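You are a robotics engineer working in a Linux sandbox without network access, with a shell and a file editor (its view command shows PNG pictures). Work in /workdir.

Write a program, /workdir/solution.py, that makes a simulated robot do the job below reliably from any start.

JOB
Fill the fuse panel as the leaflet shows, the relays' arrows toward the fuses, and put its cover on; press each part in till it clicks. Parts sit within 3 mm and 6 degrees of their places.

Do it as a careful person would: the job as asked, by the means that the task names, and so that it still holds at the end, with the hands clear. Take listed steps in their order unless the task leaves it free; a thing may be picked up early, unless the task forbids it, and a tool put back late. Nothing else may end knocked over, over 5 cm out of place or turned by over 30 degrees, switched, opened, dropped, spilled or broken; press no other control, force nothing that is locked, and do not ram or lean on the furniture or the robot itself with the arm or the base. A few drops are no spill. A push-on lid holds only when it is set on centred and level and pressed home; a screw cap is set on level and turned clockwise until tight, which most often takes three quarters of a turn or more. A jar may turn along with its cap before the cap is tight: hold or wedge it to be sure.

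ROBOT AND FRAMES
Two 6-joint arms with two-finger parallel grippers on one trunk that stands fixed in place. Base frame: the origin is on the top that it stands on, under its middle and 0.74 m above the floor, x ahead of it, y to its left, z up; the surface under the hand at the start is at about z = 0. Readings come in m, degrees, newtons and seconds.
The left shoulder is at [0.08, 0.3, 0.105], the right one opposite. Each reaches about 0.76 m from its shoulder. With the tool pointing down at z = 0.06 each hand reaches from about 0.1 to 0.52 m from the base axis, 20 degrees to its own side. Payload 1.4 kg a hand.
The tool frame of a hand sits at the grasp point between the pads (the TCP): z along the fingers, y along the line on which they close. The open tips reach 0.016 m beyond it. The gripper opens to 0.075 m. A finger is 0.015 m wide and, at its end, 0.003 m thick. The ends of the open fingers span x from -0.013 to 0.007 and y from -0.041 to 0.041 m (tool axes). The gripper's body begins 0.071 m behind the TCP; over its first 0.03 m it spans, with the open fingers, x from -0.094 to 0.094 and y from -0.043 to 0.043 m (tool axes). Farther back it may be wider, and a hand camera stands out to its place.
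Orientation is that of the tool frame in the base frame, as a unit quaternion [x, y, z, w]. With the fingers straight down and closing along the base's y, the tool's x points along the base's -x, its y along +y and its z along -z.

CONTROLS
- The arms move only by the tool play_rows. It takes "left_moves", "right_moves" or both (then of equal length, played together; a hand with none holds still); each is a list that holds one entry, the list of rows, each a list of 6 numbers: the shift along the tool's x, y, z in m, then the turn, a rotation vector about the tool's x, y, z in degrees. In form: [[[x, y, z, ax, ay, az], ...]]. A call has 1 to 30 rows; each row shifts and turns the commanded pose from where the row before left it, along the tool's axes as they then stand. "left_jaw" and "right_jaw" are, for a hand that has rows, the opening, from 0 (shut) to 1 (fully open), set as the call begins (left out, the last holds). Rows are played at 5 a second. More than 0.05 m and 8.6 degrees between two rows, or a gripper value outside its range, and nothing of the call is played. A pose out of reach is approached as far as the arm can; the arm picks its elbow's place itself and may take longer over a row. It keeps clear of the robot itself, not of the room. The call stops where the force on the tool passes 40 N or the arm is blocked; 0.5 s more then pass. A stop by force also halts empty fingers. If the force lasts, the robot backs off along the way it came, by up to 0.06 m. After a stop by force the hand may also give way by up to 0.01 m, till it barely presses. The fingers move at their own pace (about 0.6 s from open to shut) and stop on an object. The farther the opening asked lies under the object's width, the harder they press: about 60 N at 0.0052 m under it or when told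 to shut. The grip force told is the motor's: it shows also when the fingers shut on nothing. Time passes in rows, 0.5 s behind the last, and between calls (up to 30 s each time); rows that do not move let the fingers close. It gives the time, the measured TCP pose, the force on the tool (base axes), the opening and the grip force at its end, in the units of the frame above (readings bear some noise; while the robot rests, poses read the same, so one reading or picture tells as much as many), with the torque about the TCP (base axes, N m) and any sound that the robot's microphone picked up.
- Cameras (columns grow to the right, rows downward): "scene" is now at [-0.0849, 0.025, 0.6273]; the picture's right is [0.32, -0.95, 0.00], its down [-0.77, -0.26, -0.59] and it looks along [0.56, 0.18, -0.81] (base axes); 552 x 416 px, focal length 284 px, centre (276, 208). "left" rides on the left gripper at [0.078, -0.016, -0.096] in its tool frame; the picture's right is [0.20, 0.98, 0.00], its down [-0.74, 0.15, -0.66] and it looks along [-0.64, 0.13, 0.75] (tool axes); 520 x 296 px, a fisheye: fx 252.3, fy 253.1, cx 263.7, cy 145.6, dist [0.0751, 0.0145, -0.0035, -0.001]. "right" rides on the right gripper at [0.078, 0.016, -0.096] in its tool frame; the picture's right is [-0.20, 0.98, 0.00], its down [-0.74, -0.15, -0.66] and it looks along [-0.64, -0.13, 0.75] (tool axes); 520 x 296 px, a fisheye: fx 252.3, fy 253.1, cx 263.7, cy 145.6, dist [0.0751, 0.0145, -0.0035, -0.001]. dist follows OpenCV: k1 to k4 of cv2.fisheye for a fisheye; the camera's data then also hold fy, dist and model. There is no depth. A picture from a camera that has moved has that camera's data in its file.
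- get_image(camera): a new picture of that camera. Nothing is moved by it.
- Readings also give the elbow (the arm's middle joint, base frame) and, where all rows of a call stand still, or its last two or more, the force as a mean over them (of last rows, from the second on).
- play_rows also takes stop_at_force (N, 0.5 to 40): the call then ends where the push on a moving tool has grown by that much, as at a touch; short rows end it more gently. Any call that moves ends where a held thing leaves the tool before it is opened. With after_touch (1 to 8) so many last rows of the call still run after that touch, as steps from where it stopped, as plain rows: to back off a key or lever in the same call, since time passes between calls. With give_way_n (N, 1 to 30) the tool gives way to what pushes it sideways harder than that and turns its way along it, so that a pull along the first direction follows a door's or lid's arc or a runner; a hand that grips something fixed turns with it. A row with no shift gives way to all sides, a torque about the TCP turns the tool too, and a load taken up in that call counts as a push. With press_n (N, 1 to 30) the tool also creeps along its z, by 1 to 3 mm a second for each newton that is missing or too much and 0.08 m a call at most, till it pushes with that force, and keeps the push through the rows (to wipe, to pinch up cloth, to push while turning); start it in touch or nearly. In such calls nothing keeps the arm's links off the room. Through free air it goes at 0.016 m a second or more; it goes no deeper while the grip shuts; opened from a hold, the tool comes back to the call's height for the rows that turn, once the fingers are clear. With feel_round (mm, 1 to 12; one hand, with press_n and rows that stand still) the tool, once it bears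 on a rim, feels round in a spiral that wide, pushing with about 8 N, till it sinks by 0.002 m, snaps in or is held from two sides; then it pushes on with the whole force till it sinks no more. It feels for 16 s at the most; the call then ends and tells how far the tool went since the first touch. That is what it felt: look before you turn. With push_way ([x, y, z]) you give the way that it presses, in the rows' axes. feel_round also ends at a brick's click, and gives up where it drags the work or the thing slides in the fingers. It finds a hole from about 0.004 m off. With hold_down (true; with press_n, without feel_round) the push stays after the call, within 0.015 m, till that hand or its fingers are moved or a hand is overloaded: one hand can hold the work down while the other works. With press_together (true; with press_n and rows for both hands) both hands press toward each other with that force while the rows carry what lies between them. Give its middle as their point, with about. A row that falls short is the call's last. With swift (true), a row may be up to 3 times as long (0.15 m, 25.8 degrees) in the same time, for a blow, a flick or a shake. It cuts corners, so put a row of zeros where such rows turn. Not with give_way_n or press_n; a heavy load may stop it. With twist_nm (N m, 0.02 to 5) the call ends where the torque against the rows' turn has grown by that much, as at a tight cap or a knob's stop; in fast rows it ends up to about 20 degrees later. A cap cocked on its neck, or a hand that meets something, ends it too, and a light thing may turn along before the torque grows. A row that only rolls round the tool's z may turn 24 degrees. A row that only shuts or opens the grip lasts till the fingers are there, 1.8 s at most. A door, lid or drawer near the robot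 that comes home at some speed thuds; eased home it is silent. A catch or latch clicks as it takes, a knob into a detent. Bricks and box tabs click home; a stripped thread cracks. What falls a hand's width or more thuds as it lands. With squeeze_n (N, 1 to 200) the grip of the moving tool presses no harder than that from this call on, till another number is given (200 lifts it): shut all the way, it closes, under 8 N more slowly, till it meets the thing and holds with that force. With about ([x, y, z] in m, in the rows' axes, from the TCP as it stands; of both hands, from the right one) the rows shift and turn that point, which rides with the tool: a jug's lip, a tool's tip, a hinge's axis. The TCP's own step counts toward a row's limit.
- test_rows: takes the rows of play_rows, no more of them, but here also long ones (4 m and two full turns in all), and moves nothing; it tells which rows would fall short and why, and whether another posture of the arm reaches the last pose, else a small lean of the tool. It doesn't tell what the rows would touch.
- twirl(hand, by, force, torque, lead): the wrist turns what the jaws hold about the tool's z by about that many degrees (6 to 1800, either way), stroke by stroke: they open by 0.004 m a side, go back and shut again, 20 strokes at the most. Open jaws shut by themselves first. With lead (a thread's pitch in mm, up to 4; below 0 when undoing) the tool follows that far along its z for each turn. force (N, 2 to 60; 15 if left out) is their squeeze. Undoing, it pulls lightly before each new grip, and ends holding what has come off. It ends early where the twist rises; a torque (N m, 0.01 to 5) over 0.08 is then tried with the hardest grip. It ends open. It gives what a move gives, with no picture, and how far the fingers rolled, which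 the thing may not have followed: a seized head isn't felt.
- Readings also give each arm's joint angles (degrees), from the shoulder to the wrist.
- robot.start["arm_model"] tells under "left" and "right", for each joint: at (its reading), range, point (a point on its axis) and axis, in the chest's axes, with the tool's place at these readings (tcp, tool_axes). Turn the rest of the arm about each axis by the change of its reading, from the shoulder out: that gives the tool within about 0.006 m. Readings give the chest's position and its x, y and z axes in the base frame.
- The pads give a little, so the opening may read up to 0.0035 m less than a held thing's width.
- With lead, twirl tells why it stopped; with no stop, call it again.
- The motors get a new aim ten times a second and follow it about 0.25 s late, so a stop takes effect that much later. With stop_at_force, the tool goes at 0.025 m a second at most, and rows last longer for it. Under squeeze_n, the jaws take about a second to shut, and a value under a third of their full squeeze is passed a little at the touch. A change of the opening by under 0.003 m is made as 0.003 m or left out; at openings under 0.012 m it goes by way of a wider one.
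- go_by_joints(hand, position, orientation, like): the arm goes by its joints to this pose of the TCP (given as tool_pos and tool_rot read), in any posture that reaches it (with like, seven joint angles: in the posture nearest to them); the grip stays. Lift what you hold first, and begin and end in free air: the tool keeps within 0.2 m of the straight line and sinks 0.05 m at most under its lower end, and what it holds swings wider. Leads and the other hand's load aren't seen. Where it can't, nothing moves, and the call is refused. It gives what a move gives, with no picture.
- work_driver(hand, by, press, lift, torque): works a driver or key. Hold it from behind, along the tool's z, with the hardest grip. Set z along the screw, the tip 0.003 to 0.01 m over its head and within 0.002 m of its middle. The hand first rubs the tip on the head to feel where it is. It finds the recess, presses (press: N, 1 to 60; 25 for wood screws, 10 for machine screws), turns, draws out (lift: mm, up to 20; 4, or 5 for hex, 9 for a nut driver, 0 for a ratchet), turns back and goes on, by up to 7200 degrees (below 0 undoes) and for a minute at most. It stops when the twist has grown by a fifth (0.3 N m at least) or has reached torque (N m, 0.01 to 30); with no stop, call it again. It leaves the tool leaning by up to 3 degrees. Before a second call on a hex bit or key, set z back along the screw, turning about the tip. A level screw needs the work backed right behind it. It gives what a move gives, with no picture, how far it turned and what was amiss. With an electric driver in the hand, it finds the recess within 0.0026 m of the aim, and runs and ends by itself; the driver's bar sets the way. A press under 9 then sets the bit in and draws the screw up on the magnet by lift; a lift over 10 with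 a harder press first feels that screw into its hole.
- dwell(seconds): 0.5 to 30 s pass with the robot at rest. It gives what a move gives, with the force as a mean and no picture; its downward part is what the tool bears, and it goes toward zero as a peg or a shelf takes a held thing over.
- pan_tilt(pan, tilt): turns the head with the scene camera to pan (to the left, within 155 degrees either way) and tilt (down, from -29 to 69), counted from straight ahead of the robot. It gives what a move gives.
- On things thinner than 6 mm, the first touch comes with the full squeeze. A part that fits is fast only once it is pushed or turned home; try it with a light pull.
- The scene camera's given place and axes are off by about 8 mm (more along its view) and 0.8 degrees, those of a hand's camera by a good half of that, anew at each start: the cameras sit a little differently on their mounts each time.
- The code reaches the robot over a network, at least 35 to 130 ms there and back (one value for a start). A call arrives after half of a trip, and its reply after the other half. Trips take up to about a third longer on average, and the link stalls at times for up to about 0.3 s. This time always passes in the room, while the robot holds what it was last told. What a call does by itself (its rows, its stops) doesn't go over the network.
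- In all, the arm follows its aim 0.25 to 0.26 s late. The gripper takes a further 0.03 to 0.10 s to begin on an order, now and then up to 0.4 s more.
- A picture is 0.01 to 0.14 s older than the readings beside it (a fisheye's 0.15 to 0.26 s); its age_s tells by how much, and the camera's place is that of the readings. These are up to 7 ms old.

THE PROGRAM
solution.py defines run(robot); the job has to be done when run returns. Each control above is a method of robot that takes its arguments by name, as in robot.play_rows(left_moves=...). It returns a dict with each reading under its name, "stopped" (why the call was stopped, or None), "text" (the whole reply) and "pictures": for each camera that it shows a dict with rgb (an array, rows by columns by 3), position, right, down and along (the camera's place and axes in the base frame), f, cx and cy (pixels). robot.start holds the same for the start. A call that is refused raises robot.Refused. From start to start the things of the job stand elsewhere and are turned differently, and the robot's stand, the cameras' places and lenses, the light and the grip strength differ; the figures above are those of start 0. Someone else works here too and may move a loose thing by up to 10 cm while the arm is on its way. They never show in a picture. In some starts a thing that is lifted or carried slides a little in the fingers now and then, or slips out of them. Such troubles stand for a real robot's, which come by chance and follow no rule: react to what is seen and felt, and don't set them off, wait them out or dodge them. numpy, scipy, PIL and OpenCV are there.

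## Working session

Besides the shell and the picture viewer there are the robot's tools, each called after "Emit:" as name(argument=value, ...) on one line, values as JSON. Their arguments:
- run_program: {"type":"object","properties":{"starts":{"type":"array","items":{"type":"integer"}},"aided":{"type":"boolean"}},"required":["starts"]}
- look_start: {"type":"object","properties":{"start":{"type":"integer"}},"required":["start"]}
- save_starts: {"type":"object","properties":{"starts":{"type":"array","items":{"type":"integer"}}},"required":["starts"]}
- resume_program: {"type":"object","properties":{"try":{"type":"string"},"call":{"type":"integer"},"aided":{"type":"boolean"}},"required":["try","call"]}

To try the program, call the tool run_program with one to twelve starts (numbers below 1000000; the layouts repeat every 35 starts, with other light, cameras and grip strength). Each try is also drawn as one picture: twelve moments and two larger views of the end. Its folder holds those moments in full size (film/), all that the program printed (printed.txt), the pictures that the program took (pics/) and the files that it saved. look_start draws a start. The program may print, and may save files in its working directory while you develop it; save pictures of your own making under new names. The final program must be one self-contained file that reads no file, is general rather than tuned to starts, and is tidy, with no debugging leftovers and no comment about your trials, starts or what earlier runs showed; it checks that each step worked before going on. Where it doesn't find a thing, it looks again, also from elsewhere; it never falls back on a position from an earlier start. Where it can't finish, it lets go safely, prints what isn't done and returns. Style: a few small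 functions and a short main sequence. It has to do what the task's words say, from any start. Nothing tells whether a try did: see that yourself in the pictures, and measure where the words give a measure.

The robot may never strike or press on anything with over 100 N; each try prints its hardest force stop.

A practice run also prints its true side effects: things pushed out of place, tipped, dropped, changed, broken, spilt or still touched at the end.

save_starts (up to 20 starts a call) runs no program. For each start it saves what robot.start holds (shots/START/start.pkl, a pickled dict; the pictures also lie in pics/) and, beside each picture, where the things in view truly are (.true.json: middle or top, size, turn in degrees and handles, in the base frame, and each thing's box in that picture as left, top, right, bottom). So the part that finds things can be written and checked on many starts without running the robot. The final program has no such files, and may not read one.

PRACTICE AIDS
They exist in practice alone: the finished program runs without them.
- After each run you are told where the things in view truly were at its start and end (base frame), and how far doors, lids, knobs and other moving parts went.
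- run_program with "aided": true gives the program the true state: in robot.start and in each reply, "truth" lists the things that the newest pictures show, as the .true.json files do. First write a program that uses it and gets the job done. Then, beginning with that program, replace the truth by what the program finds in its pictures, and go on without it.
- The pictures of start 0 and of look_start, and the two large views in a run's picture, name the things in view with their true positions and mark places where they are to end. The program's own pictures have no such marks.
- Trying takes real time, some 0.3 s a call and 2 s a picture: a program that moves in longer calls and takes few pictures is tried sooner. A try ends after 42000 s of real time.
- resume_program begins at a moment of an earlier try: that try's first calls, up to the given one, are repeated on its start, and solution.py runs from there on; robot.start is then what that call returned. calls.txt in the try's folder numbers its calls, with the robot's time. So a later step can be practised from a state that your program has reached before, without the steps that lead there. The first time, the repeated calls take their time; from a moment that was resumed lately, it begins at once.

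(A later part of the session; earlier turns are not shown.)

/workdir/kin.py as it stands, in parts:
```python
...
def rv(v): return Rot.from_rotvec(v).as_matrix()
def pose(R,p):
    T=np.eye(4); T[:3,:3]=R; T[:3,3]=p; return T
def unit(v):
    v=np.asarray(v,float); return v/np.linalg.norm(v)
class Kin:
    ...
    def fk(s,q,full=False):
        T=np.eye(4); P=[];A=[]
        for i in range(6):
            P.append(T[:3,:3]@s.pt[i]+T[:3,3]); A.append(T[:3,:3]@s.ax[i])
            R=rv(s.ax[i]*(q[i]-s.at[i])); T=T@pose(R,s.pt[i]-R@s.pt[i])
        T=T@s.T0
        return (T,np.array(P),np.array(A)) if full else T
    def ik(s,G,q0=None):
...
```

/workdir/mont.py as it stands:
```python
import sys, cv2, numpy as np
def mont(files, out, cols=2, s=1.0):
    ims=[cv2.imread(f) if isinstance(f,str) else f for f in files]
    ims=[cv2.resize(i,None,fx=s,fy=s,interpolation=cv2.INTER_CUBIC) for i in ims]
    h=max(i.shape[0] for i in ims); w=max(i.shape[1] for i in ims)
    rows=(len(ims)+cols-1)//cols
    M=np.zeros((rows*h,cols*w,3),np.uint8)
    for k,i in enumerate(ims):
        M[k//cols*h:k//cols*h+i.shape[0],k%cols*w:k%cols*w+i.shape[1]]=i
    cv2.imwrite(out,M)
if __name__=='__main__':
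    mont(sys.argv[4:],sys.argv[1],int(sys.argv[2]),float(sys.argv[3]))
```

View /workdir/v/a.png

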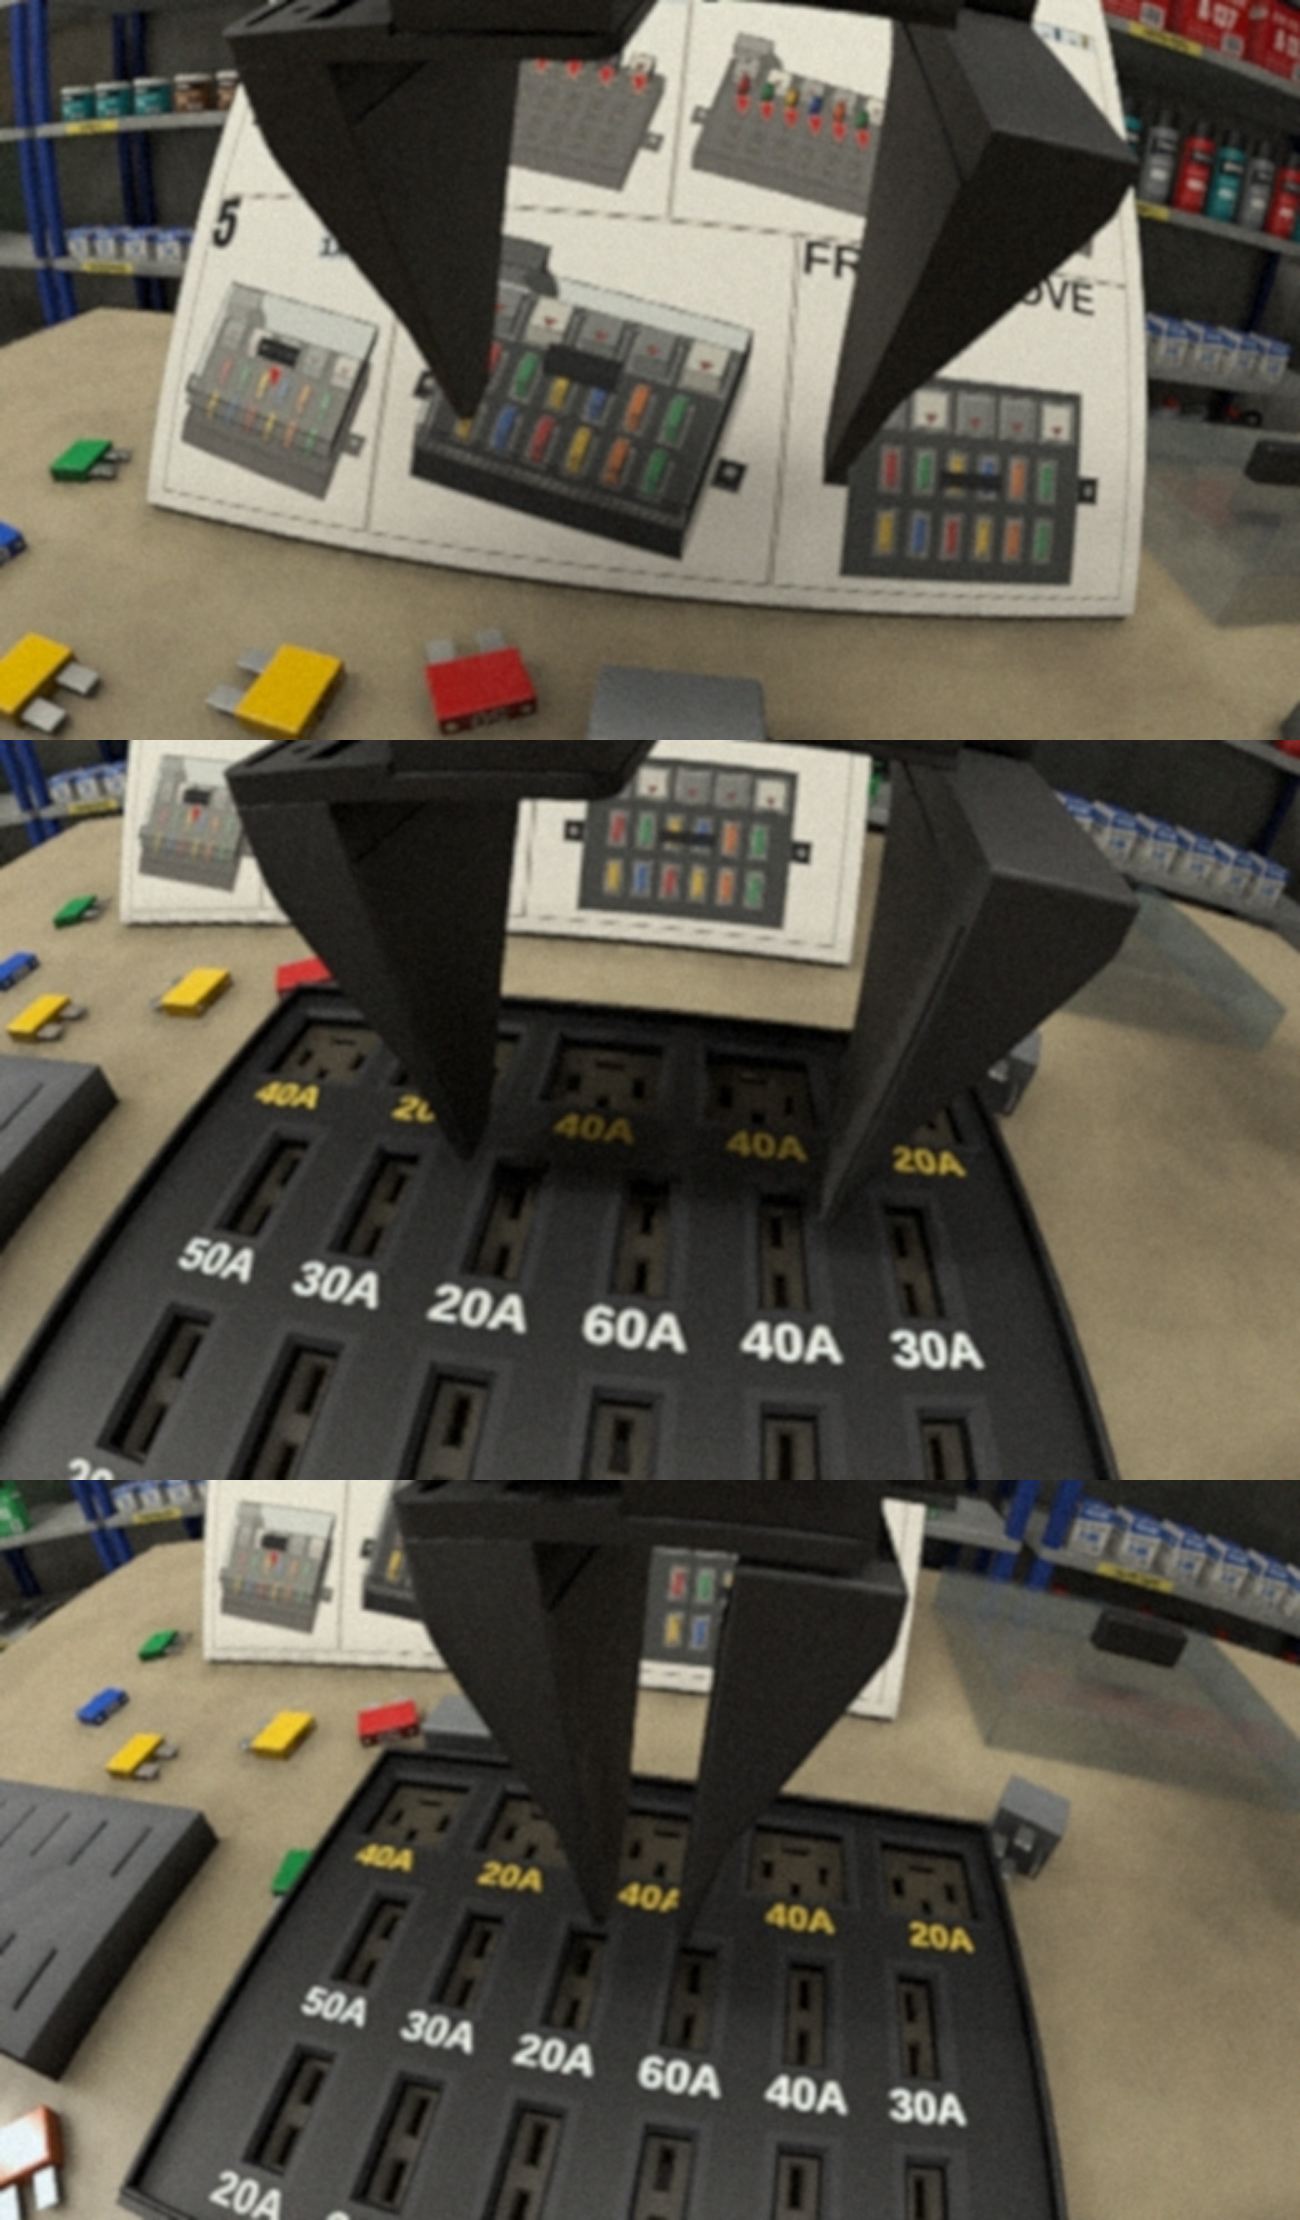

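```bash
cd /workdir; cat > lib.py <<'E'
import numpy as np, pickle, time
from kin import *
np.set_printoptions(precision=4,suppress=True,linewidth=170)
def frame(p,z,y):
    z=unit(z); y=unit(np.array(y)-np.dot(y,z)*z); return pose(np.c_[np.cross(y,z),y,z],p)
def rvec(R): return Rot.from_matrix(R).as_rotvec()
class Arm:
    def __init__(s,robot,h):
        s.r=robot; s.h=h; d=robot.start
        m=d.get('arm_model') or pickle.load(open('/workdir/shots/0/start.pkl','rb'))['arm_model']
        s.K=Kin(m[h],np.array([0,0,0.105])); s.read(d); s.cmd=s.T.copy()
    def read(s,d):
        s.d=d; h=s.h
        s.T=pose(Rot.from_quat(d[h+'_tool_rot']).as_matrix(),d[h+'_tool_pos'])
        s.q=np.radians(np.array(d[h+'_joint angles'])[[0,1,3,4,5,6]]); s.F=np.array(d[h+'_wrist_force']); s.open=d[h+'_opening']; s.gf=d[h+'_grasp_force']
        return d
    def joints(s,G):
        d=s.read(s.r.go_by_joints(hand=s.h,position=list(G[:3,3]),orientation=list(Rot.from_matrix(G[:3,:3]).as_quat()))); s.cmd=G.copy(); return d
    def play(s,Ts,jaw=None,**kw):
        for k in range(0,len(Ts),30):
            rows=[]
            for T in Ts[k:k+30]:
                D=np.linalg.inv(s.cmd)@T; rows.append([*map(float,D[:3,3]),*map(float,np.degrees(rvec(D[:3,:3])))]); s.cmd=T.copy()
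            a={s.h+'_moves':[rows]}
            if jaw is not None: a[s.h+'_jaw']=min(1,jaw/0.075)
            d=s.read(s.r.play_rows(**a,**kw))
            if d['stopped']: print('STOP',d['stopped']); break
        return d
    def line(s,G,step=0.04,turn=8,A=None):
        A=s.cmd if A is None else A
        w=rvec(A[:3,:3].T@G[:3,:3]); dp=G[:3,3]-A[:3,3]
        n=max(1,int(np.ceil(max(np.linalg.norm(dp)/step,np.degrees(np.linalg.norm(w))/turn))))
        return [pose(A[:3,:3]@rv(w*k/n),A[:3,3]+dp*k/n) for k in range(1,n+1)]
    def go(s,G,step=0.04,**kw): return s.play(s.line(G,step),**kw)
    def goq(s,G,**kw):
        q0=s.K.ik(s.cmd,s.q); q0=s.q if q0 is None else q0
        q1=s.K.ik(G,q0)
        if q1 is None: q1=s.K.ik(G)
        if q1 is None: print('NO IK',G[:3,3]); return None
        Ts=[];A=s.cmd
        n=int(np.ceil(max(np.degrees(np.abs(q1-q0)).max()/5,1)))
        for k in range(1,n+1):
            T=s.K.fk(q0+(q1-q0)*k/n) if k<n else G
            Ts+=s.line(T,A=A); A=T
        return s.play(Ts,**kw)
    def err(s): return np.r_[(s.T[:3,3]-s.cmd[:3,3])*1000,np.degrees(rvec(s.T[:3,:3]@s.cmd[:3,:3].T))]
    def pic(s,name=None,cam=None):
        d=s.read(s.r.get_image(camera=cam or s.h)); p=d['pictures'][cam or s.h]
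        if name: pickle.dump(dict(p=p,T=s.T,q=s.q,cmd=s.cmd,open=s.open,truth=d.get('truth'),hand=s.h),open(name+'.pkl','wb'))
        return p
def camT(h):
    sg=1 if h=='left' else -1
    R=Rot.from_matrix(np.array([[0.20*sg,0.98,0],[-0.74,0.15*sg,-0.66],[-0.64,0.13*sg,0.75]]).T).as_matrix()
    return pose(R,[0.078,-0.016*sg,-0.096])
E
python3 - <<'E'
import pickle,numpy as np
from lib import *
for st in (0,1,2,3):
  d=pickle.load(open(f'shots/{st}/start.pkl','rb'))
  for h in ('left','right'):
    p=d['pictures'][h]; C=pose(np.c_[p['right'],p['down'],p['along']],p['position'])
    T=pose(Rot.from_quat(d[h+'_tool_rot']).as_matrix(),d[h+'_tool_pos'])
    print(h,(np.linalg.inv(T)@C)[:3].T.ravel(),p['f'],p['cx'],p['cy'],p['dist'])
K=Kin(d['arm_model']['left'],np.array([0,0,0.105]))
print('max height for vertical tool by radius; max inward tilt at z=0.02')
for r in np.arange(0.1,0.6,0.04):
    zs=[z for z in np.arange(0,0.4,0.01) if K.ik(frame([0.06+r,0.3,z],[0,0,-1],[0,1,0])) is not None]
    ts=[t for t in np.arange(-80,95,5) if K.ik(frame([0.06+r,0.3,0.02],[np.sin(np.radians(t)),0,-np.cos(np.radians(t))],[0,1,0])) is not None]
    print(round(r,2),(min(zs),max(zs)) if zs else None,(min(ts),max(ts)) if ts else None)
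E
```

```text
left [ 0.2025  0.9793 -0.0009 -0.7385  0.152  -0.6567 -0.643   0.1337  0.7541  0.078  -0.0174 -0.0966] 252.3 263.7 145.6 [ 0.0751  0.0145 -0.0035 -0.001 ]
right [-0.204   0.979  -0.0015 -0.7383 -0.1549 -0.6565 -0.643  -0.1328  0.7543  0.0782  0.0163 -0.0957] 252.3 263.7 145.6 [ 0.0751  0.0145 -0.0035 -0.001 ]
left [ 0.2034  0.9791  0.0012 -0.7383  0.1542 -0.6567 -0.6431  0.1327  0.7542  0.078  -0.0172 -0.0965] 252.3 263.7 145.6 [ 0.0751  0.0145 -0.0035 -0.001 ]
right [-0.2015  0.9795 -0.0009 -0.7381 -0.1523 -0.6572 -0.6439 -0.1319  0.7537  0.0779  0.0159 -0.0957] 252.3 263.7 145.6 [ 0.0751  0.0145 -0.0035 -0.001 ]
left [ 0.2024  0.9794 -0.0009 -0.7378  0.1519 -0.6577 -0.6439  0.1337  0.7533  0.0784 -0.0172 -0.0966] 252.3 263.7 145.6 [ 0.0751  0.0145 -0.0035 -0.001 ]
right [-0.2023  0.9793 -0.0022 -0.7383 -0.1541 -0.6566 -0.6434 -0.1312  0.7542  0.0781  0.0162 -0.0959] 252.3 263.7 145.6 [ 0.0751  0.0145 -0.0035 -0.001 ]
left [ 0.2021  0.9793  0.0003 -0.7398  0.1529 -0.6552 -0.6417  0.1323  0.7555  0.0784 -0.0169 -0.0968] 252.3 263.7 145.6 [ 0.0751  0.0145 -0.0035 -0.001 ]
right [-0.2043  0.9789  0.0002 -0.7386 -0.154  -0.6564 -0.6425 -0.1343  0.7544  0.078   0.0161 -0.0958] 252.3 263.7 145.6 [ 0.0751  0.0145 -0.0035 -0.001 ]
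max height for vertical tool by radius; max inward tilt at z=0.02
0.1 (np.float64(0.0), np.float64(0.14)) (np.int64(-75), np.int64(40))
0.14 (np.float64(0.0), np.float64(0.16)) (np.int64(-60), np.int64(45))
0.18 (np.float64(0.0), np.float64(0.17)) (np.int64(-50), np.int64(55))
0.22 (np.float64(0.0), np.float64(0.18)) (np.int64(-40), np.int64(55))
0.26 (np.float64(0.0), np.float64(0.17)) (np.int64(-35), np.int64(60))
0.3 (np.float64(0.0), np.float64(0.16)) (np.int64(-25), np.int64(65))
0.34 (np.float64(0.0), np.float64(0.15)) (np.int64(-20), np.int64(75))
0.38 (np.float64(0.0), np.float64(0.12)) (np.int64(-15), np.int64(80))
0.42 (np.float64(0.0), np.float64(0.09)) (np.int64(-5), np.int64(80))
0.46 (np.float64(0.0), np.float64(0.03)) (np.int64(0), np.int64(85))
0.5 None (np.int64(10), np.int64(90))
0.54 None (np.int64(20), np.int64(90))
0.58 None (np.int64(30), np.int64(90))
```

```bash
cd /workdir; cat > solution.py <<'E'
import sys
sys.path.insert(0,'/workdir')
from lib import *
def run(robot):
    L=Arm(robot,'left'); R=Arm(robot,'right')
    def g(A,p,z,y,name=None,**kw):
        A.goq(frame(p,z,y),**kw); print(name,A.err(),A.F,np.degrees(A.q).round(1))
        if name: A.pic(name)
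    L.joints(frame([0.39,0.29,0.12],[0,0,-1],[0,1,0])); R.joints(frame([0.39,-0.29,0.12],[0,0,-1],[0,1,0]))
    # leaflet
    g(L,[0.40,0.15,0.22],[0.9,-0.1,-0.6],[0.1,1,0],'leaf1')
    g(L,[0.47,0.15,0.26],[1,-0.1,-0.3],[0.1,1,0],'leaf2')
    g(L,[0.50,0.07,0.27],[1,-0.2,-0.3],[0.2,1,0],'leaf3')
    g(L,[0.50,0.22,0.27],[1,0,-0.3],[0.2,1,0],'leaf4')
    # panel
    g(L,[0.36,0.03,0.14],[0.1,-0.1,-1],[0.3,1,0],'p1')
    g(L,[0.30,0.08,0.12],[0,0,-1],[0.6,1,0],'p2')
    g(L,[0.33,0.07,0.10],[0,0,-1],[1,0.1,0],'p3')
    g(L,[0.28,0.0,0.10],[0,0,-1],[0,1,0],'p4')
    # fuse tray
    g(L,[0.32,0.30,0.08],[0,0,-1],[0,1,0],'tray1')
    g(L,[0.30,0.30,0.05],[-0.3,0,-1],[0,1,0],'tray2')
    # fuse
    g(L,[0.234,0.184,0.045],[0,0,-1],[0,1,0],'f1')
    g(L,[0.22,0.184,0.045],[-0.5,0,-1],[0,1,0],'f2')
    g(L,[0.234,0.184,0.045],[0,0,-1],[1,0,0],'f3')
    g(L,[0.234,0.184,0.12],[0,0,-1],[0,1,0])
    # relays
    g(R,[0.30,-0.30,0.07],[0,0,-1],[0,1,0],'rt1')
    g(R,[0.395,-0.384,0.06],[0,0,-1],[0,1,0],'r1')
    g(R,[0.395,-0.384,0.06],[0,0,-1],[1,0.3,0],'r2')
    g(R,[0.395,-0.384,0.06],[0,0,-1],[-1,0.3,0],'r3')
    g(R,[0.299,-0.462,0.06],[0,0,-1],[-1,0.3,0],'r4')
    g(R,[0.299,-0.462,0.06],[0,0,-1],[0,1,0],'r5')
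    g(R,[0.299,-0.462,0.06],[0,0,-1],[1,0.3,0],'r6')
    g(R,[0.299,-0.462,0.12],[0,0,-1],[0,1,0])
    g(R,[0.50,-0.28,0.12],[0.2,0,-1],[0,1,0],'c1')
    # gripper seen by the other hand
    g(R,[0.25,-0.1,0.14],[0,0,-1],[0,1,0])
    g(L,[0.25,0.06,0.18],[0,-1,-0.1],[1,0,0],'g1')
    L.pic('s1','scene'); R.pic('g1r')
    g(R,[0.25,-0.1,0.14],[0,0,-1],[1,0,0]); L.pic('g2'); L.pic('s2','scene')
    g(R,[0.25,-0.1,0.14],[0,0,-1],[-1,0,0]); L.pic('g3'); L.pic('s3','scene'); R.pic('g3r')
E
cat > show.py <<'E'
import sys,pickle,cv2,glob
from mont import mont
def load(run,n):
    d=pickle.load(open(glob.glob(f'/workdir/runs/{run}*/{n}.pkl')[0],'rb')); i=d['p']['rgb'][...,::-1].copy()
    if 'dist' in d['p']: i=cv2.rotate(i,cv2.ROTATE_180)
    cv2.putText(i,n,(4,12),0,0.4,(0,255,255)); return i
if __name__=='__main__':
    mont([load(sys.argv[2],n) for n in sys.argv[5:]],f'/workdir/v/{sys.argv[1]}.png',int(sys.argv[3]),float(sys.argv[4]))
E
```

```text
(no output)
```

Emit:
run_program(starts=[3])

```text
start 3: the program crashed; ended at 5 s after 4 calls; force stops 0; side effects: none; picture: runs/005_start3/film.png
truly, at the start (base frame, m): fifty amp fuse middle [0.477, 0.153, 0.005], turned 30.0 degrees; thirty amp fuse middle [0.545, 0.377, 0.005], turned -72.0 degrees; twenty amp fuse middle [0.427, 0.284, 0.005], turned -90.0 degrees; sixty amp fuse middle [0.47, 0.373, 0.005], turned 84.0 degrees; forty amp fuse middle [0.234, 0.184, 0.005], turned -134.0 degrees; thirty amp fuse middle [0.367, 0.133, 0.005], turned -170.0 degrees; sixty amp fuse middle [0.184, -0.088, 0.005], turned -21.0 degrees; fifty amp fuse middle [0.391, 0.455, 0.005], turned 164.0 degrees; twenty amp fuse middle [0.455, 0.21, 0.005], turned 88.0 degrees; forty amp fuse middle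 [0.202, 0.021, 0.005], turned -86.0 degrees; thirty amp fuse middle [0.115, 0.018, 0.005], turned -164.0 degrees; grey relay middle [0.159, -0.207, 0.014], turned -145.0 degrees; white relay middle [0.117, -0.045, 0.014], turned 45.0 degrees; grey relay middle [0.395, -0.384, 0.014], turned -80.0 degrees; grey relay middle [0.439, -0.142, 0.014], turned 155.0 degrees; white relay middle [0.299, -0.462, 0.014], turned -13.0 degrees
truly, at the end (base frame, m): fifty amp fuse middle [0.477, 0.153, 0.005], turned 30.0 degrees; thirty amp fuse middle [0.545, 0.377, 0.005], turned -72.0 degrees; twenty amp fuse middle [0.427, 0.284, 0.005], turned -90.0 degrees; sixty amp fuse middle [0.47, 0.373, 0.005], turned 84.0 degrees; forty amp fuse middle [0.234, 0.184, 0.005], turned -134.0 degrees; thirty amp fuse middle [0.367, 0.133, 0.005], turned -170.0 degrees; twenty amp fuse middle [0.183, 0.41, 0.005], turned 25.0 degrees; sixty amp fuse middle [0.184, -0.088, 0.005], turned -21.0 degrees; fifty amp fuse middle [0.391, 0.455, 0.005], turned 164.0 degrees; twenty amp fuse middle [0.455, 0.21, 0.005], turned 88.0 degrees; forty amp fuse middle [0.202, 0.021, 0.005], turned -86.0 degrees; thirty amp fuse middle [0.115, 0.018, 0.005], turned -164.0 degrees; grey relay middle [0.159, -0.207, 0.014], turned -145.0 degrees; white relay middle [0.117, -0.045, 0.014], turned 45.0 degrees; grey relay middle [0.395, -0.384, 0.014], turned -80.0 degrees; grey relay middle [0.439, -0.142, 0.014], turned 155.0 degrees
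leaf1 [-3.1    -0.4    -3.3     0.7041  1.795  -1.2335] [ 1.6 -0.3  2.4] [ 31.  -13.8 110.1  31.5 109.2  14. ]
Traceback (most recent call last):
  File "solution.py", line 11, in run
    g(L,[0.40,0.15,0.22],[0.9,-0.1,-0.6],[0.1,1,0],'leaf1')
    ~^^^^^^^^^^^^^^^^^^^^^^^^^^^^^^^^^^^^^^^^^^^^^^^^^^^^^^
  File "solution.py", line 8, in g
    if name: A.pic(name)
             ~~~~~^^^^^^
  File "/workdir/lib.py", line 48, in pic
    d=s.read(s.r.get_image(camera=cam or s.h)); p=d['pictures'][cam or s.h]
  File "/workdir/lib.py", line 14, in read
    s.T=pose(Rot.from_quat(d[h+'_tool_rot']).as_matrix(),d[h+'_tool_pos'])
                           ~^^^^^^^^^^^^^^^
KeyError: 'left_tool_rot'
```

```bash
cd /workdir; cat runs/005*/printed.txt; python3 show.py a 005 2 1.9 leaf1 leaf2 leaf3 leaf4 p1 p2 p3 p4;  python3 show.py b 005 2 1.9 tray1 tray2 f1 f2 f3 rt1 c1; python3 show.py c 005 2 1.9 r1 r2 r3 r4 r5 r6;  python3 show.py d 005 2 1.7 g1 g1r g2 g3 g3r s1 s2 s3
```

```text
leaf1 [-3.1    -0.4    -3.3     0.7041  1.795  -1.2335] [ 1.6 -0.3  2.4] [ 31.  -13.8 110.1  31.5 109.2  14. ]
Traceback (most recent call last):
  File "solution.py", line 11, in run
    g(L,[0.40,0.15,0.22],[0.9,-0.1,-0.6],[0.1,1,0],'leaf1')
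    ~^^^^^^^^^^^^^^^^^^^^^^^^^^^^^^^^^^^^^^^^^^^^^^^^^^^^^^
  File "solution.py", line 8, in g
    if name: A.pic(name)
             ~~~~~^^^^^^
  File "/workdir/lib.py", line 48, in pic
    d=s.read(s.r.get_image(camera=cam or s.h)); p=d['pictures'][cam or s.h]
  File "/workdir/lib.py", line 14, in read
    s.T=pose(Rot.from_quat(d[h+'_tool_rot']).as_matrix(),d[h+'_tool_pos'])
                           ~^^^^^^^^^^^^^^^
KeyError: 'left_tool_rot'Traceback (most recent call last):
  File "/workdir/show.py", line 8, in <module>
    mont([load(sys.argv[2],n) for n in sys.argv[5:]],f'/workdir/v/{sys.argv[1]}.png',int(sys.argv[3]),float(sys.argv[4]))
          ~~~~^^^^^^^^^^^^^^^
  File "/workdir/show.py", line 4, in load
    d=pickle.load(open(glob.glob(f'/workdir/runs/{run}*/{n}.pkl')[0],'rb')); i=d['p']['rgb'][...,::-1].copy()
                       ~~~~~~~~~~~~~~~~~~~~~~~~~~~~~~~~~~~~~~~~~~^^^
IndexError: list index out of range
Traceback (most recent call last):
  File "/workdir/show.py", line 8, in <module>
    mont([load(sys.argv[2],n) for n in sys.argv[5:]],f'/workdir/v/{sys.argv[1]}.png',int(sys.argv[3]),float(sys.argv[4]))
          ~~~~^^^^^^^^^^^^^^^
  File "/workdir/show.py", line 4, in load
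    d=pickle.load(open(glob.glob(f'/workdir/runs/{run}*/{n}.pkl')[0],'rb')); i=d['p']['rgb'][...,::-1].copy()
                       ~~~~~~~~~~~~~~~~~~~~~~~~~~~~~~~~~~~~~~~~~~^^^
IndexError: list index out of range
Traceback (most recent call last):
  File "/workdir/show.py", line 8, in <module>
    mont([load(sys.argv[2],n) for n in sys.argv[5:]],f'/workdir/v/{sys.argv[1]}.png',int(sys.argv[3]),float(sys.argv[4]))
          ~~~~^^^^^^^^^^^^^^^
  File "/workdir/show.py", line 4, in load
    d=pickle.load(open(glob.glob(f'/workdir/runs/{run}*/{n}.pkl')[0],'rb')); i=d['p']['rgb'][...,::-1].copy()
                       ~~~~~~~~~~~~~~~~~~~~~~~~~~~~~~~~~~~~~~~~~~^^^
IndexError: list index out of range
Traceback (most recent call last):
  File "/workdir/show.py", line 8, in <module>
    mont([load(sys.argv[2],n) for n in sys.argv[5:]],f'/workdir/v/{sys.argv[1]}.png',int(sys.argv[3]),float(sys.argv[4]))
          ~~~~^^^^^^^^^^^^^^^
  File "/workdir/show.py", line 4, in load
    d=pickle.load(open(glob.glob(f'/workdir/runs/{run}*/{n}.pkl')[0],'rb')); i=d['p']['rgb'][...,::-1].copy()
                       ~~~~~~~~~~~~~~~~~~~~~~~~~~~~~~~~~~~~~~~~~~^^^
IndexError: list index out of range
```

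```bash
cd /workdir; sed -i "s/d=s.read(s.r.get_image(camera=cam or s.h)); /d=s.r.get_image(camera=cam or s.h); /" lib.py
```

```text
(no output)
```

Emit:
run_program(starts=[3])

```text
start 3: the program ran to its end; ended at 77 s after 57 calls; force stops 0; side effects: none; picture: runs/006_start3/film.png
truly, at the start (base frame, m): fifty amp fuse middle [0.477, 0.153, 0.005], turned 30.0 degrees; thirty amp fuse middle [0.545, 0.377, 0.005], turned -72.0 degrees; twenty amp fuse middle [0.427, 0.284, 0.005], turned -90.0 degrees; sixty amp fuse middle [0.47, 0.373, 0.005], turned 84.0 degrees; forty amp fuse middle [0.234, 0.184, 0.005], turned -134.0 degrees; thirty amp fuse middle [0.367, 0.133, 0.005], turned -170.0 degrees; sixty amp fuse middle [0.184, -0.088, 0.005], turned -21.0 degrees; fifty amp fuse middle [0.391, 0.455, 0.005], turned 164.0 degrees; twenty amp fuse middle [0.455, 0.21, 0.005], turned 88.0 degrees; forty amp fuse middle [0.202, 0.021, 0.005], turned -86.0 degrees; thirty amp fuse middle [0.115, 0.018, 0.005], turned -164.0 degrees; grey relay middle [0.159, -0.207, 0.014], turned -145.0 degrees; white relay middle [0.117, -0.045, 0.014], turned 45.0 degrees; grey relay middle [0.395, -0.384, 0.014], turned -80.0 degrees; grey relay middle [0.439, -0.142, 0.014], turned 155.0 degrees; white relay middle [0.299, -0.462, 0.014], turned -13.0 degrees
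truly, at the end (base frame, m): forty amp fuse middle [0.234, 0.184, 0.005], turned -134.0 degrees; twenty amp fuse middle [0.183, 0.41, 0.005], turned 25.0 degrees; sixty amp fuse middle [0.184, -0.088, 0.005], turned -21.0 degrees; forty amp fuse middle [0.202, 0.021, 0.005], turned -86.0 degrees; thirty amp fuse middle [0.115, 0.018, 0.005], turned -164.0 degrees; grey relay middle [0.159, -0.207, 0.014], turned -145.0 degrees; white relay middle [0.117, -0.045, 0.014], turned 45.0 degrees; grey relay middle [0.395, -0.384, 0.014], turned -80.0 degrees; grey relay middle [0.439, -0.142, 0.014], turned 155.0 degrees; white relay middle [0.299, -0.462, 0.014], turned -13.0 degrees; clear cover middle [0.601, -0.26, 0.028], turned -91.0 degrees; fuse panel leaflet middle [0.621, 0.111, 0.133], turned -90.0 degrees
 7.  106.    2.1]
p1 [ 3.      0.7     2.2    -0.3843 -1.9088 -0.7775] [-5.6  4.  -3.6] [39.3 31.8 59.  79.5 90.  21.6]
p2 [ 1.1     0.6    -3.8     1.0907  1.3624  1.4182] [ 3.8 -3.3  1.5] [40.8 23.2 78.9 79.6 90.  11.3]
p3 [-1.9     3.7     5.3    -0.3846 -0.425   1.346 ] [-3.1  2.3 -0.1] [ 44.6  24.5  79.   75.9  90.  -38.3]
p4 [-0.1     4.2     2.2    -0.3438 -0.2292 -1.375 ] [-3.4  5.6 -1.6] [48.3 27.9 74.9 76.8 89.9 46.9]
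tray1 [-1.4    -0.3    -1.9     0.3437  1.1458  1.375 ] [ 4.1 -0.8  1. ] [  0.    8.8 106.1  66.4  90.4   1.5]
tray2 [-0.4     0.9    -1.4     0.5198 -0.9574  0.3868] [-5.2  0.1 -1.1] [  0.   19.8 103.7  72.2  90.4   0.4]
f1 [-2.8     3.3     0.6     0.6875  1.1458 -1.4895] [ 3.1 -0.8  0.7] [ 28.   -1.9 125.1  58.1  90.1  26.5]
f2 [ 1.1     0.8    -3.8     0.8594 -1.7435  0.1502] [-3.3  0.8 -0.5] [ 23.4  17.7 113.3  72.3  81.1  21.9]
f3 [-2.2    -0.4    -0.4     0.2431  1.2154  1.9447] [ 2.4 -1.9  0.3] [ 42.3  -3.8 127.   57.9  89.4 -45.7]
None [-2.4    -0.1    -7.7     0.2292  1.0312 -2.0624] [-0.8  0.4 -3.5] [ 28.4  -4.7 112.2  73.6  89.7  26.3]
rt1 [-1.7     3.5    -1.1     0.4583  1.9479 -0.2292] [4.  1.3 0.3] [  0.4   5.5 112.1  64.3  89.5   0.6]
r1 [ 1.4     3.4     0.3     0.1146 -1.1459 -0.6875] [-3.6  1.1 -1.6] [-12.2  26.   87.1  65.8  89.7 -11.4]
r2 [ 0.2     1.2    -5.      0.7292  1.1721  1.9455] [ 6.1 -1.9  0.5] [-19.8  24.5  90.9  66.   89.7  51.6]
r3 [-2.5    -0.2    -5.3     0.4852  1.0749 -2.0123] [ 4.5 -1.3  0.7] [ -7.2  19.6  97.6  63.9  89.7 -78.4]
r4 [-1.4     1.5    -2.7     0.5775  1.144  -1.5325] [ 3.3 -1.4  0. ] [-25.3   4.7 115.3  61.4  89.9 -97.1]
r5 [-0.9     2.4     0.4    -0.1146 -0.3437  1.8333] [-3.6  2.5 -1.6] [-29.3  12.6 105.4  61.7  90.  -31.1]
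r6 [ 0.4     1.      0.7    -0.2052 -0.2758  1.8525] [-1.7  1.3 -0.2] [-38.7  12.8 105.   61.9  90.   32.7]
None [-0.9     1.5    -6.9     0.5729  0.9166 -2.1769] [-1.4  0.4 -2.4] [-30.   12.6  93.5  74.9  90.  -27.8]
c1 [ 0.1    -0.8     1.8     0.4574 -0.864   1.1972] [-8.3  0.6 -2.7] [ 2.3 39.1 51.9 76.8 89.8  1.2]
None [ 1.7    -1.3    -1.5    -0.1146  0.6875  1.1459] [3.5 2.8 1.7] [40.1  8.6 92.4 79.6 89.7 38.8]
g1 [ 1.1     0.     -2.4     0.9952  2.6457  0.9921] [ 2.3 -1.5  1.4] [ 22.7 -28.1 149.5 -15.   24.3 -12.4]
NO IK [ 0.25 -0.1   0.14]
None [ 1.7    -1.3    -1.5    -0.1146  0.6875  1.1459] [3.5 2.8 1.7] [40.1  8.6 92.4 79.6 89.7 38.8]
None [ 0.6    -1.4    -2.     -0.1622  0.6487 -2.1894] [ 0.5  1.2 -0.3] [ 51.3   8.8  92.2  79.6  89.6 -36.4]
```

```bash
cd /workdir; cat runs/006*/printed.txt; python3 show.py a 006 2 1.9 leaf1 leaf2 leaf3 leaf4 p1 p2 p3 p4;  python3 show.py b 006 2 1.9 tray1 tray2 f1 f2 f3 rt1 c1; python3 show.py c 006 2 1.9 r1 r2 r3 r4 r5 r6;  python3 show.py d 006 2 1.7 g1 g1r g2 g3 g3r s1 s2 s3
```

```text
leaf1 [-2.8    -0.7    -3.      0.8049  1.7897 -1.1794] [ 1.6 -0.4  2.6] [ 31.1 -13.7 109.9  31.6 109.4  14. ]
leaf2 [-6.2    -2.2     3.1    -0.6282  0.6804 -0.5019] [-1.1  0.1  2.8] [ 27.6 -10.8 111.5   7.8 110.2   7.3]
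leaf3 [-4.7     1.     -1.6    -0.1982  0.4629 -0.6238] [-3.   3.  -3.7] [ 34.2   2.3  98.5   7.2 111.2   7.1]
leaf4 [ 7.9     0.6     4.9    -0.5877 -0.6257  1.1246] [ 4.6 -1.2  2.2] [ 15.7  -6.7 106.5   7.  106.    2.1]
p1 [ 3.      0.7     2.2    -0.3843 -1.9088 -0.7775] [-5.6  4.  -3.6] [39.3 31.8 59.  79.5 90.  21.6]
p2 [ 1.1     0.6    -3.8     1.0907  1.3624  1.4182] [ 3.8 -3.3  1.5] [40.8 23.2 78.9 79.6 90.  11.3]
p3 [-1.9     3.7     5.3    -0.3846 -0.425   1.346 ] [-3.1  2.3 -0.1] [ 44.6  24.5  79.   75.9  90.  -38.3]
p4 [-0.1     4.2     2.2    -0.3438 -0.2292 -1.375 ] [-3.4  5.6 -1.6] [48.3 27.9 74.9 76.8 89.9 46.9]
tray1 [-1.4    -0.3    -1.9     0.3437  1.1458  1.375 ] [ 4.1 -0.8  1. ] [  0.    8.8 106.1  66.4  90.4   1.5]
tray2 [-0.4     0.9    -1.4     0.5198 -0.9574  0.3868] [-5.2  0.1 -1.1] [  0.   19.8 103.7  72.2  90.4   0.4]
f1 [-2.8     3.3     0.6     0.6875  1.1458 -1.4895] [ 3.1 -0.8  0.7] [ 28.   -1.9 125.1  58.1  90.1  26.5]
f2 [ 1.1     0.8    -3.8     0.8594 -1.7435  0.1502] [-3.3  0.8 -0.5] [ 23.4  17.7 113.3  72.3  81.1  21.9]
f3 [-2.2    -0.4    -0.4     0.2431  1.2154  1.9447] [ 2.4 -1.9  0.3] [ 42.3  -3.8 127.   57.9  89.4 -45.7]
None [-2.4    -0.1    -7.7     0.2292  1.0312 -2.0624] [-0.8  0.4 -3.5] [ 28.4  -4.7 112.2  73.6  89.7  26.3]
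rt1 [-1.7     3.5    -1.1     0.4583  1.9479 -0.2292] [4.  1.3 0.3] [  0.4   5.5 112.1  64.3  89.5   0.6]
r1 [ 1.4     3.4     0.3     0.1146 -1.1459 -0.6875] [-3.6  1.1 -1.6] [-12.2  26.   87.1  65.8  89.7 -11.4]
r2 [ 0.2     1.2    -5.      0.7292  1.1721  1.9455] [ 6.1 -1.9  0.5] [-19.8  24.5  90.9  66.   89.7  51.6]
r3 [-2.5    -0.2    -5.3     0.4852  1.0749 -2.0123] [ 4.5 -1.3  0.7] [ -7.2  19.6  97.6  63.9  89.7 -78.4]
r4 [-1.4     1.5    -2.7     0.5775  1.144  -1.5325] [ 3.3 -1.4  0. ] [-25.3   4.7 115.3  61.4  89.9 -97.1]
r5 [-0.9     2.4     0.4    -0.1146 -0.3437  1.8333] [-3.6  2.5 -1.6] [-29.3  12.6 105.4  61.7  90.  -31.1]
r6 [ 0.4     1.      0.7    -0.2052 -0.2758  1.8525] [-1.7  1.3 -0.2] [-38.7  12.8 105.   61.9  90.   32.7]
None [-0.9     1.5    -6.9     0.5729  0.9166 -2.1769] [-1.4  0.4 -2.4] [-30.   12.6  93.5  74.9  90.  -27.8]
c1 [ 0.1    -0.8     1.8     0.4574 -0.864   1.1972] [-8.3  0.6 -2.7] [ 2.3 39.1 51.9 76.8 89.8  1.2]
None [ 1.7    -1.3    -1.5    -0.1146  0.6875  1.1459] [3.5 2.8 1.7] [40.1  8.6 92.4 79.6 89.7 38.8]
g1 [ 1.1     0.     -2.4     0.9952  2.6457  0.9921] [ 2.3 -1.5  1.4] [ 22.7 -28.1 149.5 -15.   24.3 -12.4]
NO IK [ 0.25 -0.1   0.14]
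None [ 1.7    -1.3    -1.5    -0.1146  0.6875  1.1459] [3.5 2.8 1.7] [40.1  8.6 92.4 79.6 89.7 38.8]
None [ 0.6    -1.4    -2.     -0.1622  0.6487 -2.1894] [ 0.5  1.2 -0.3] [ 51.3   8.8  92.2  79.6  89.6 -36.4]
```

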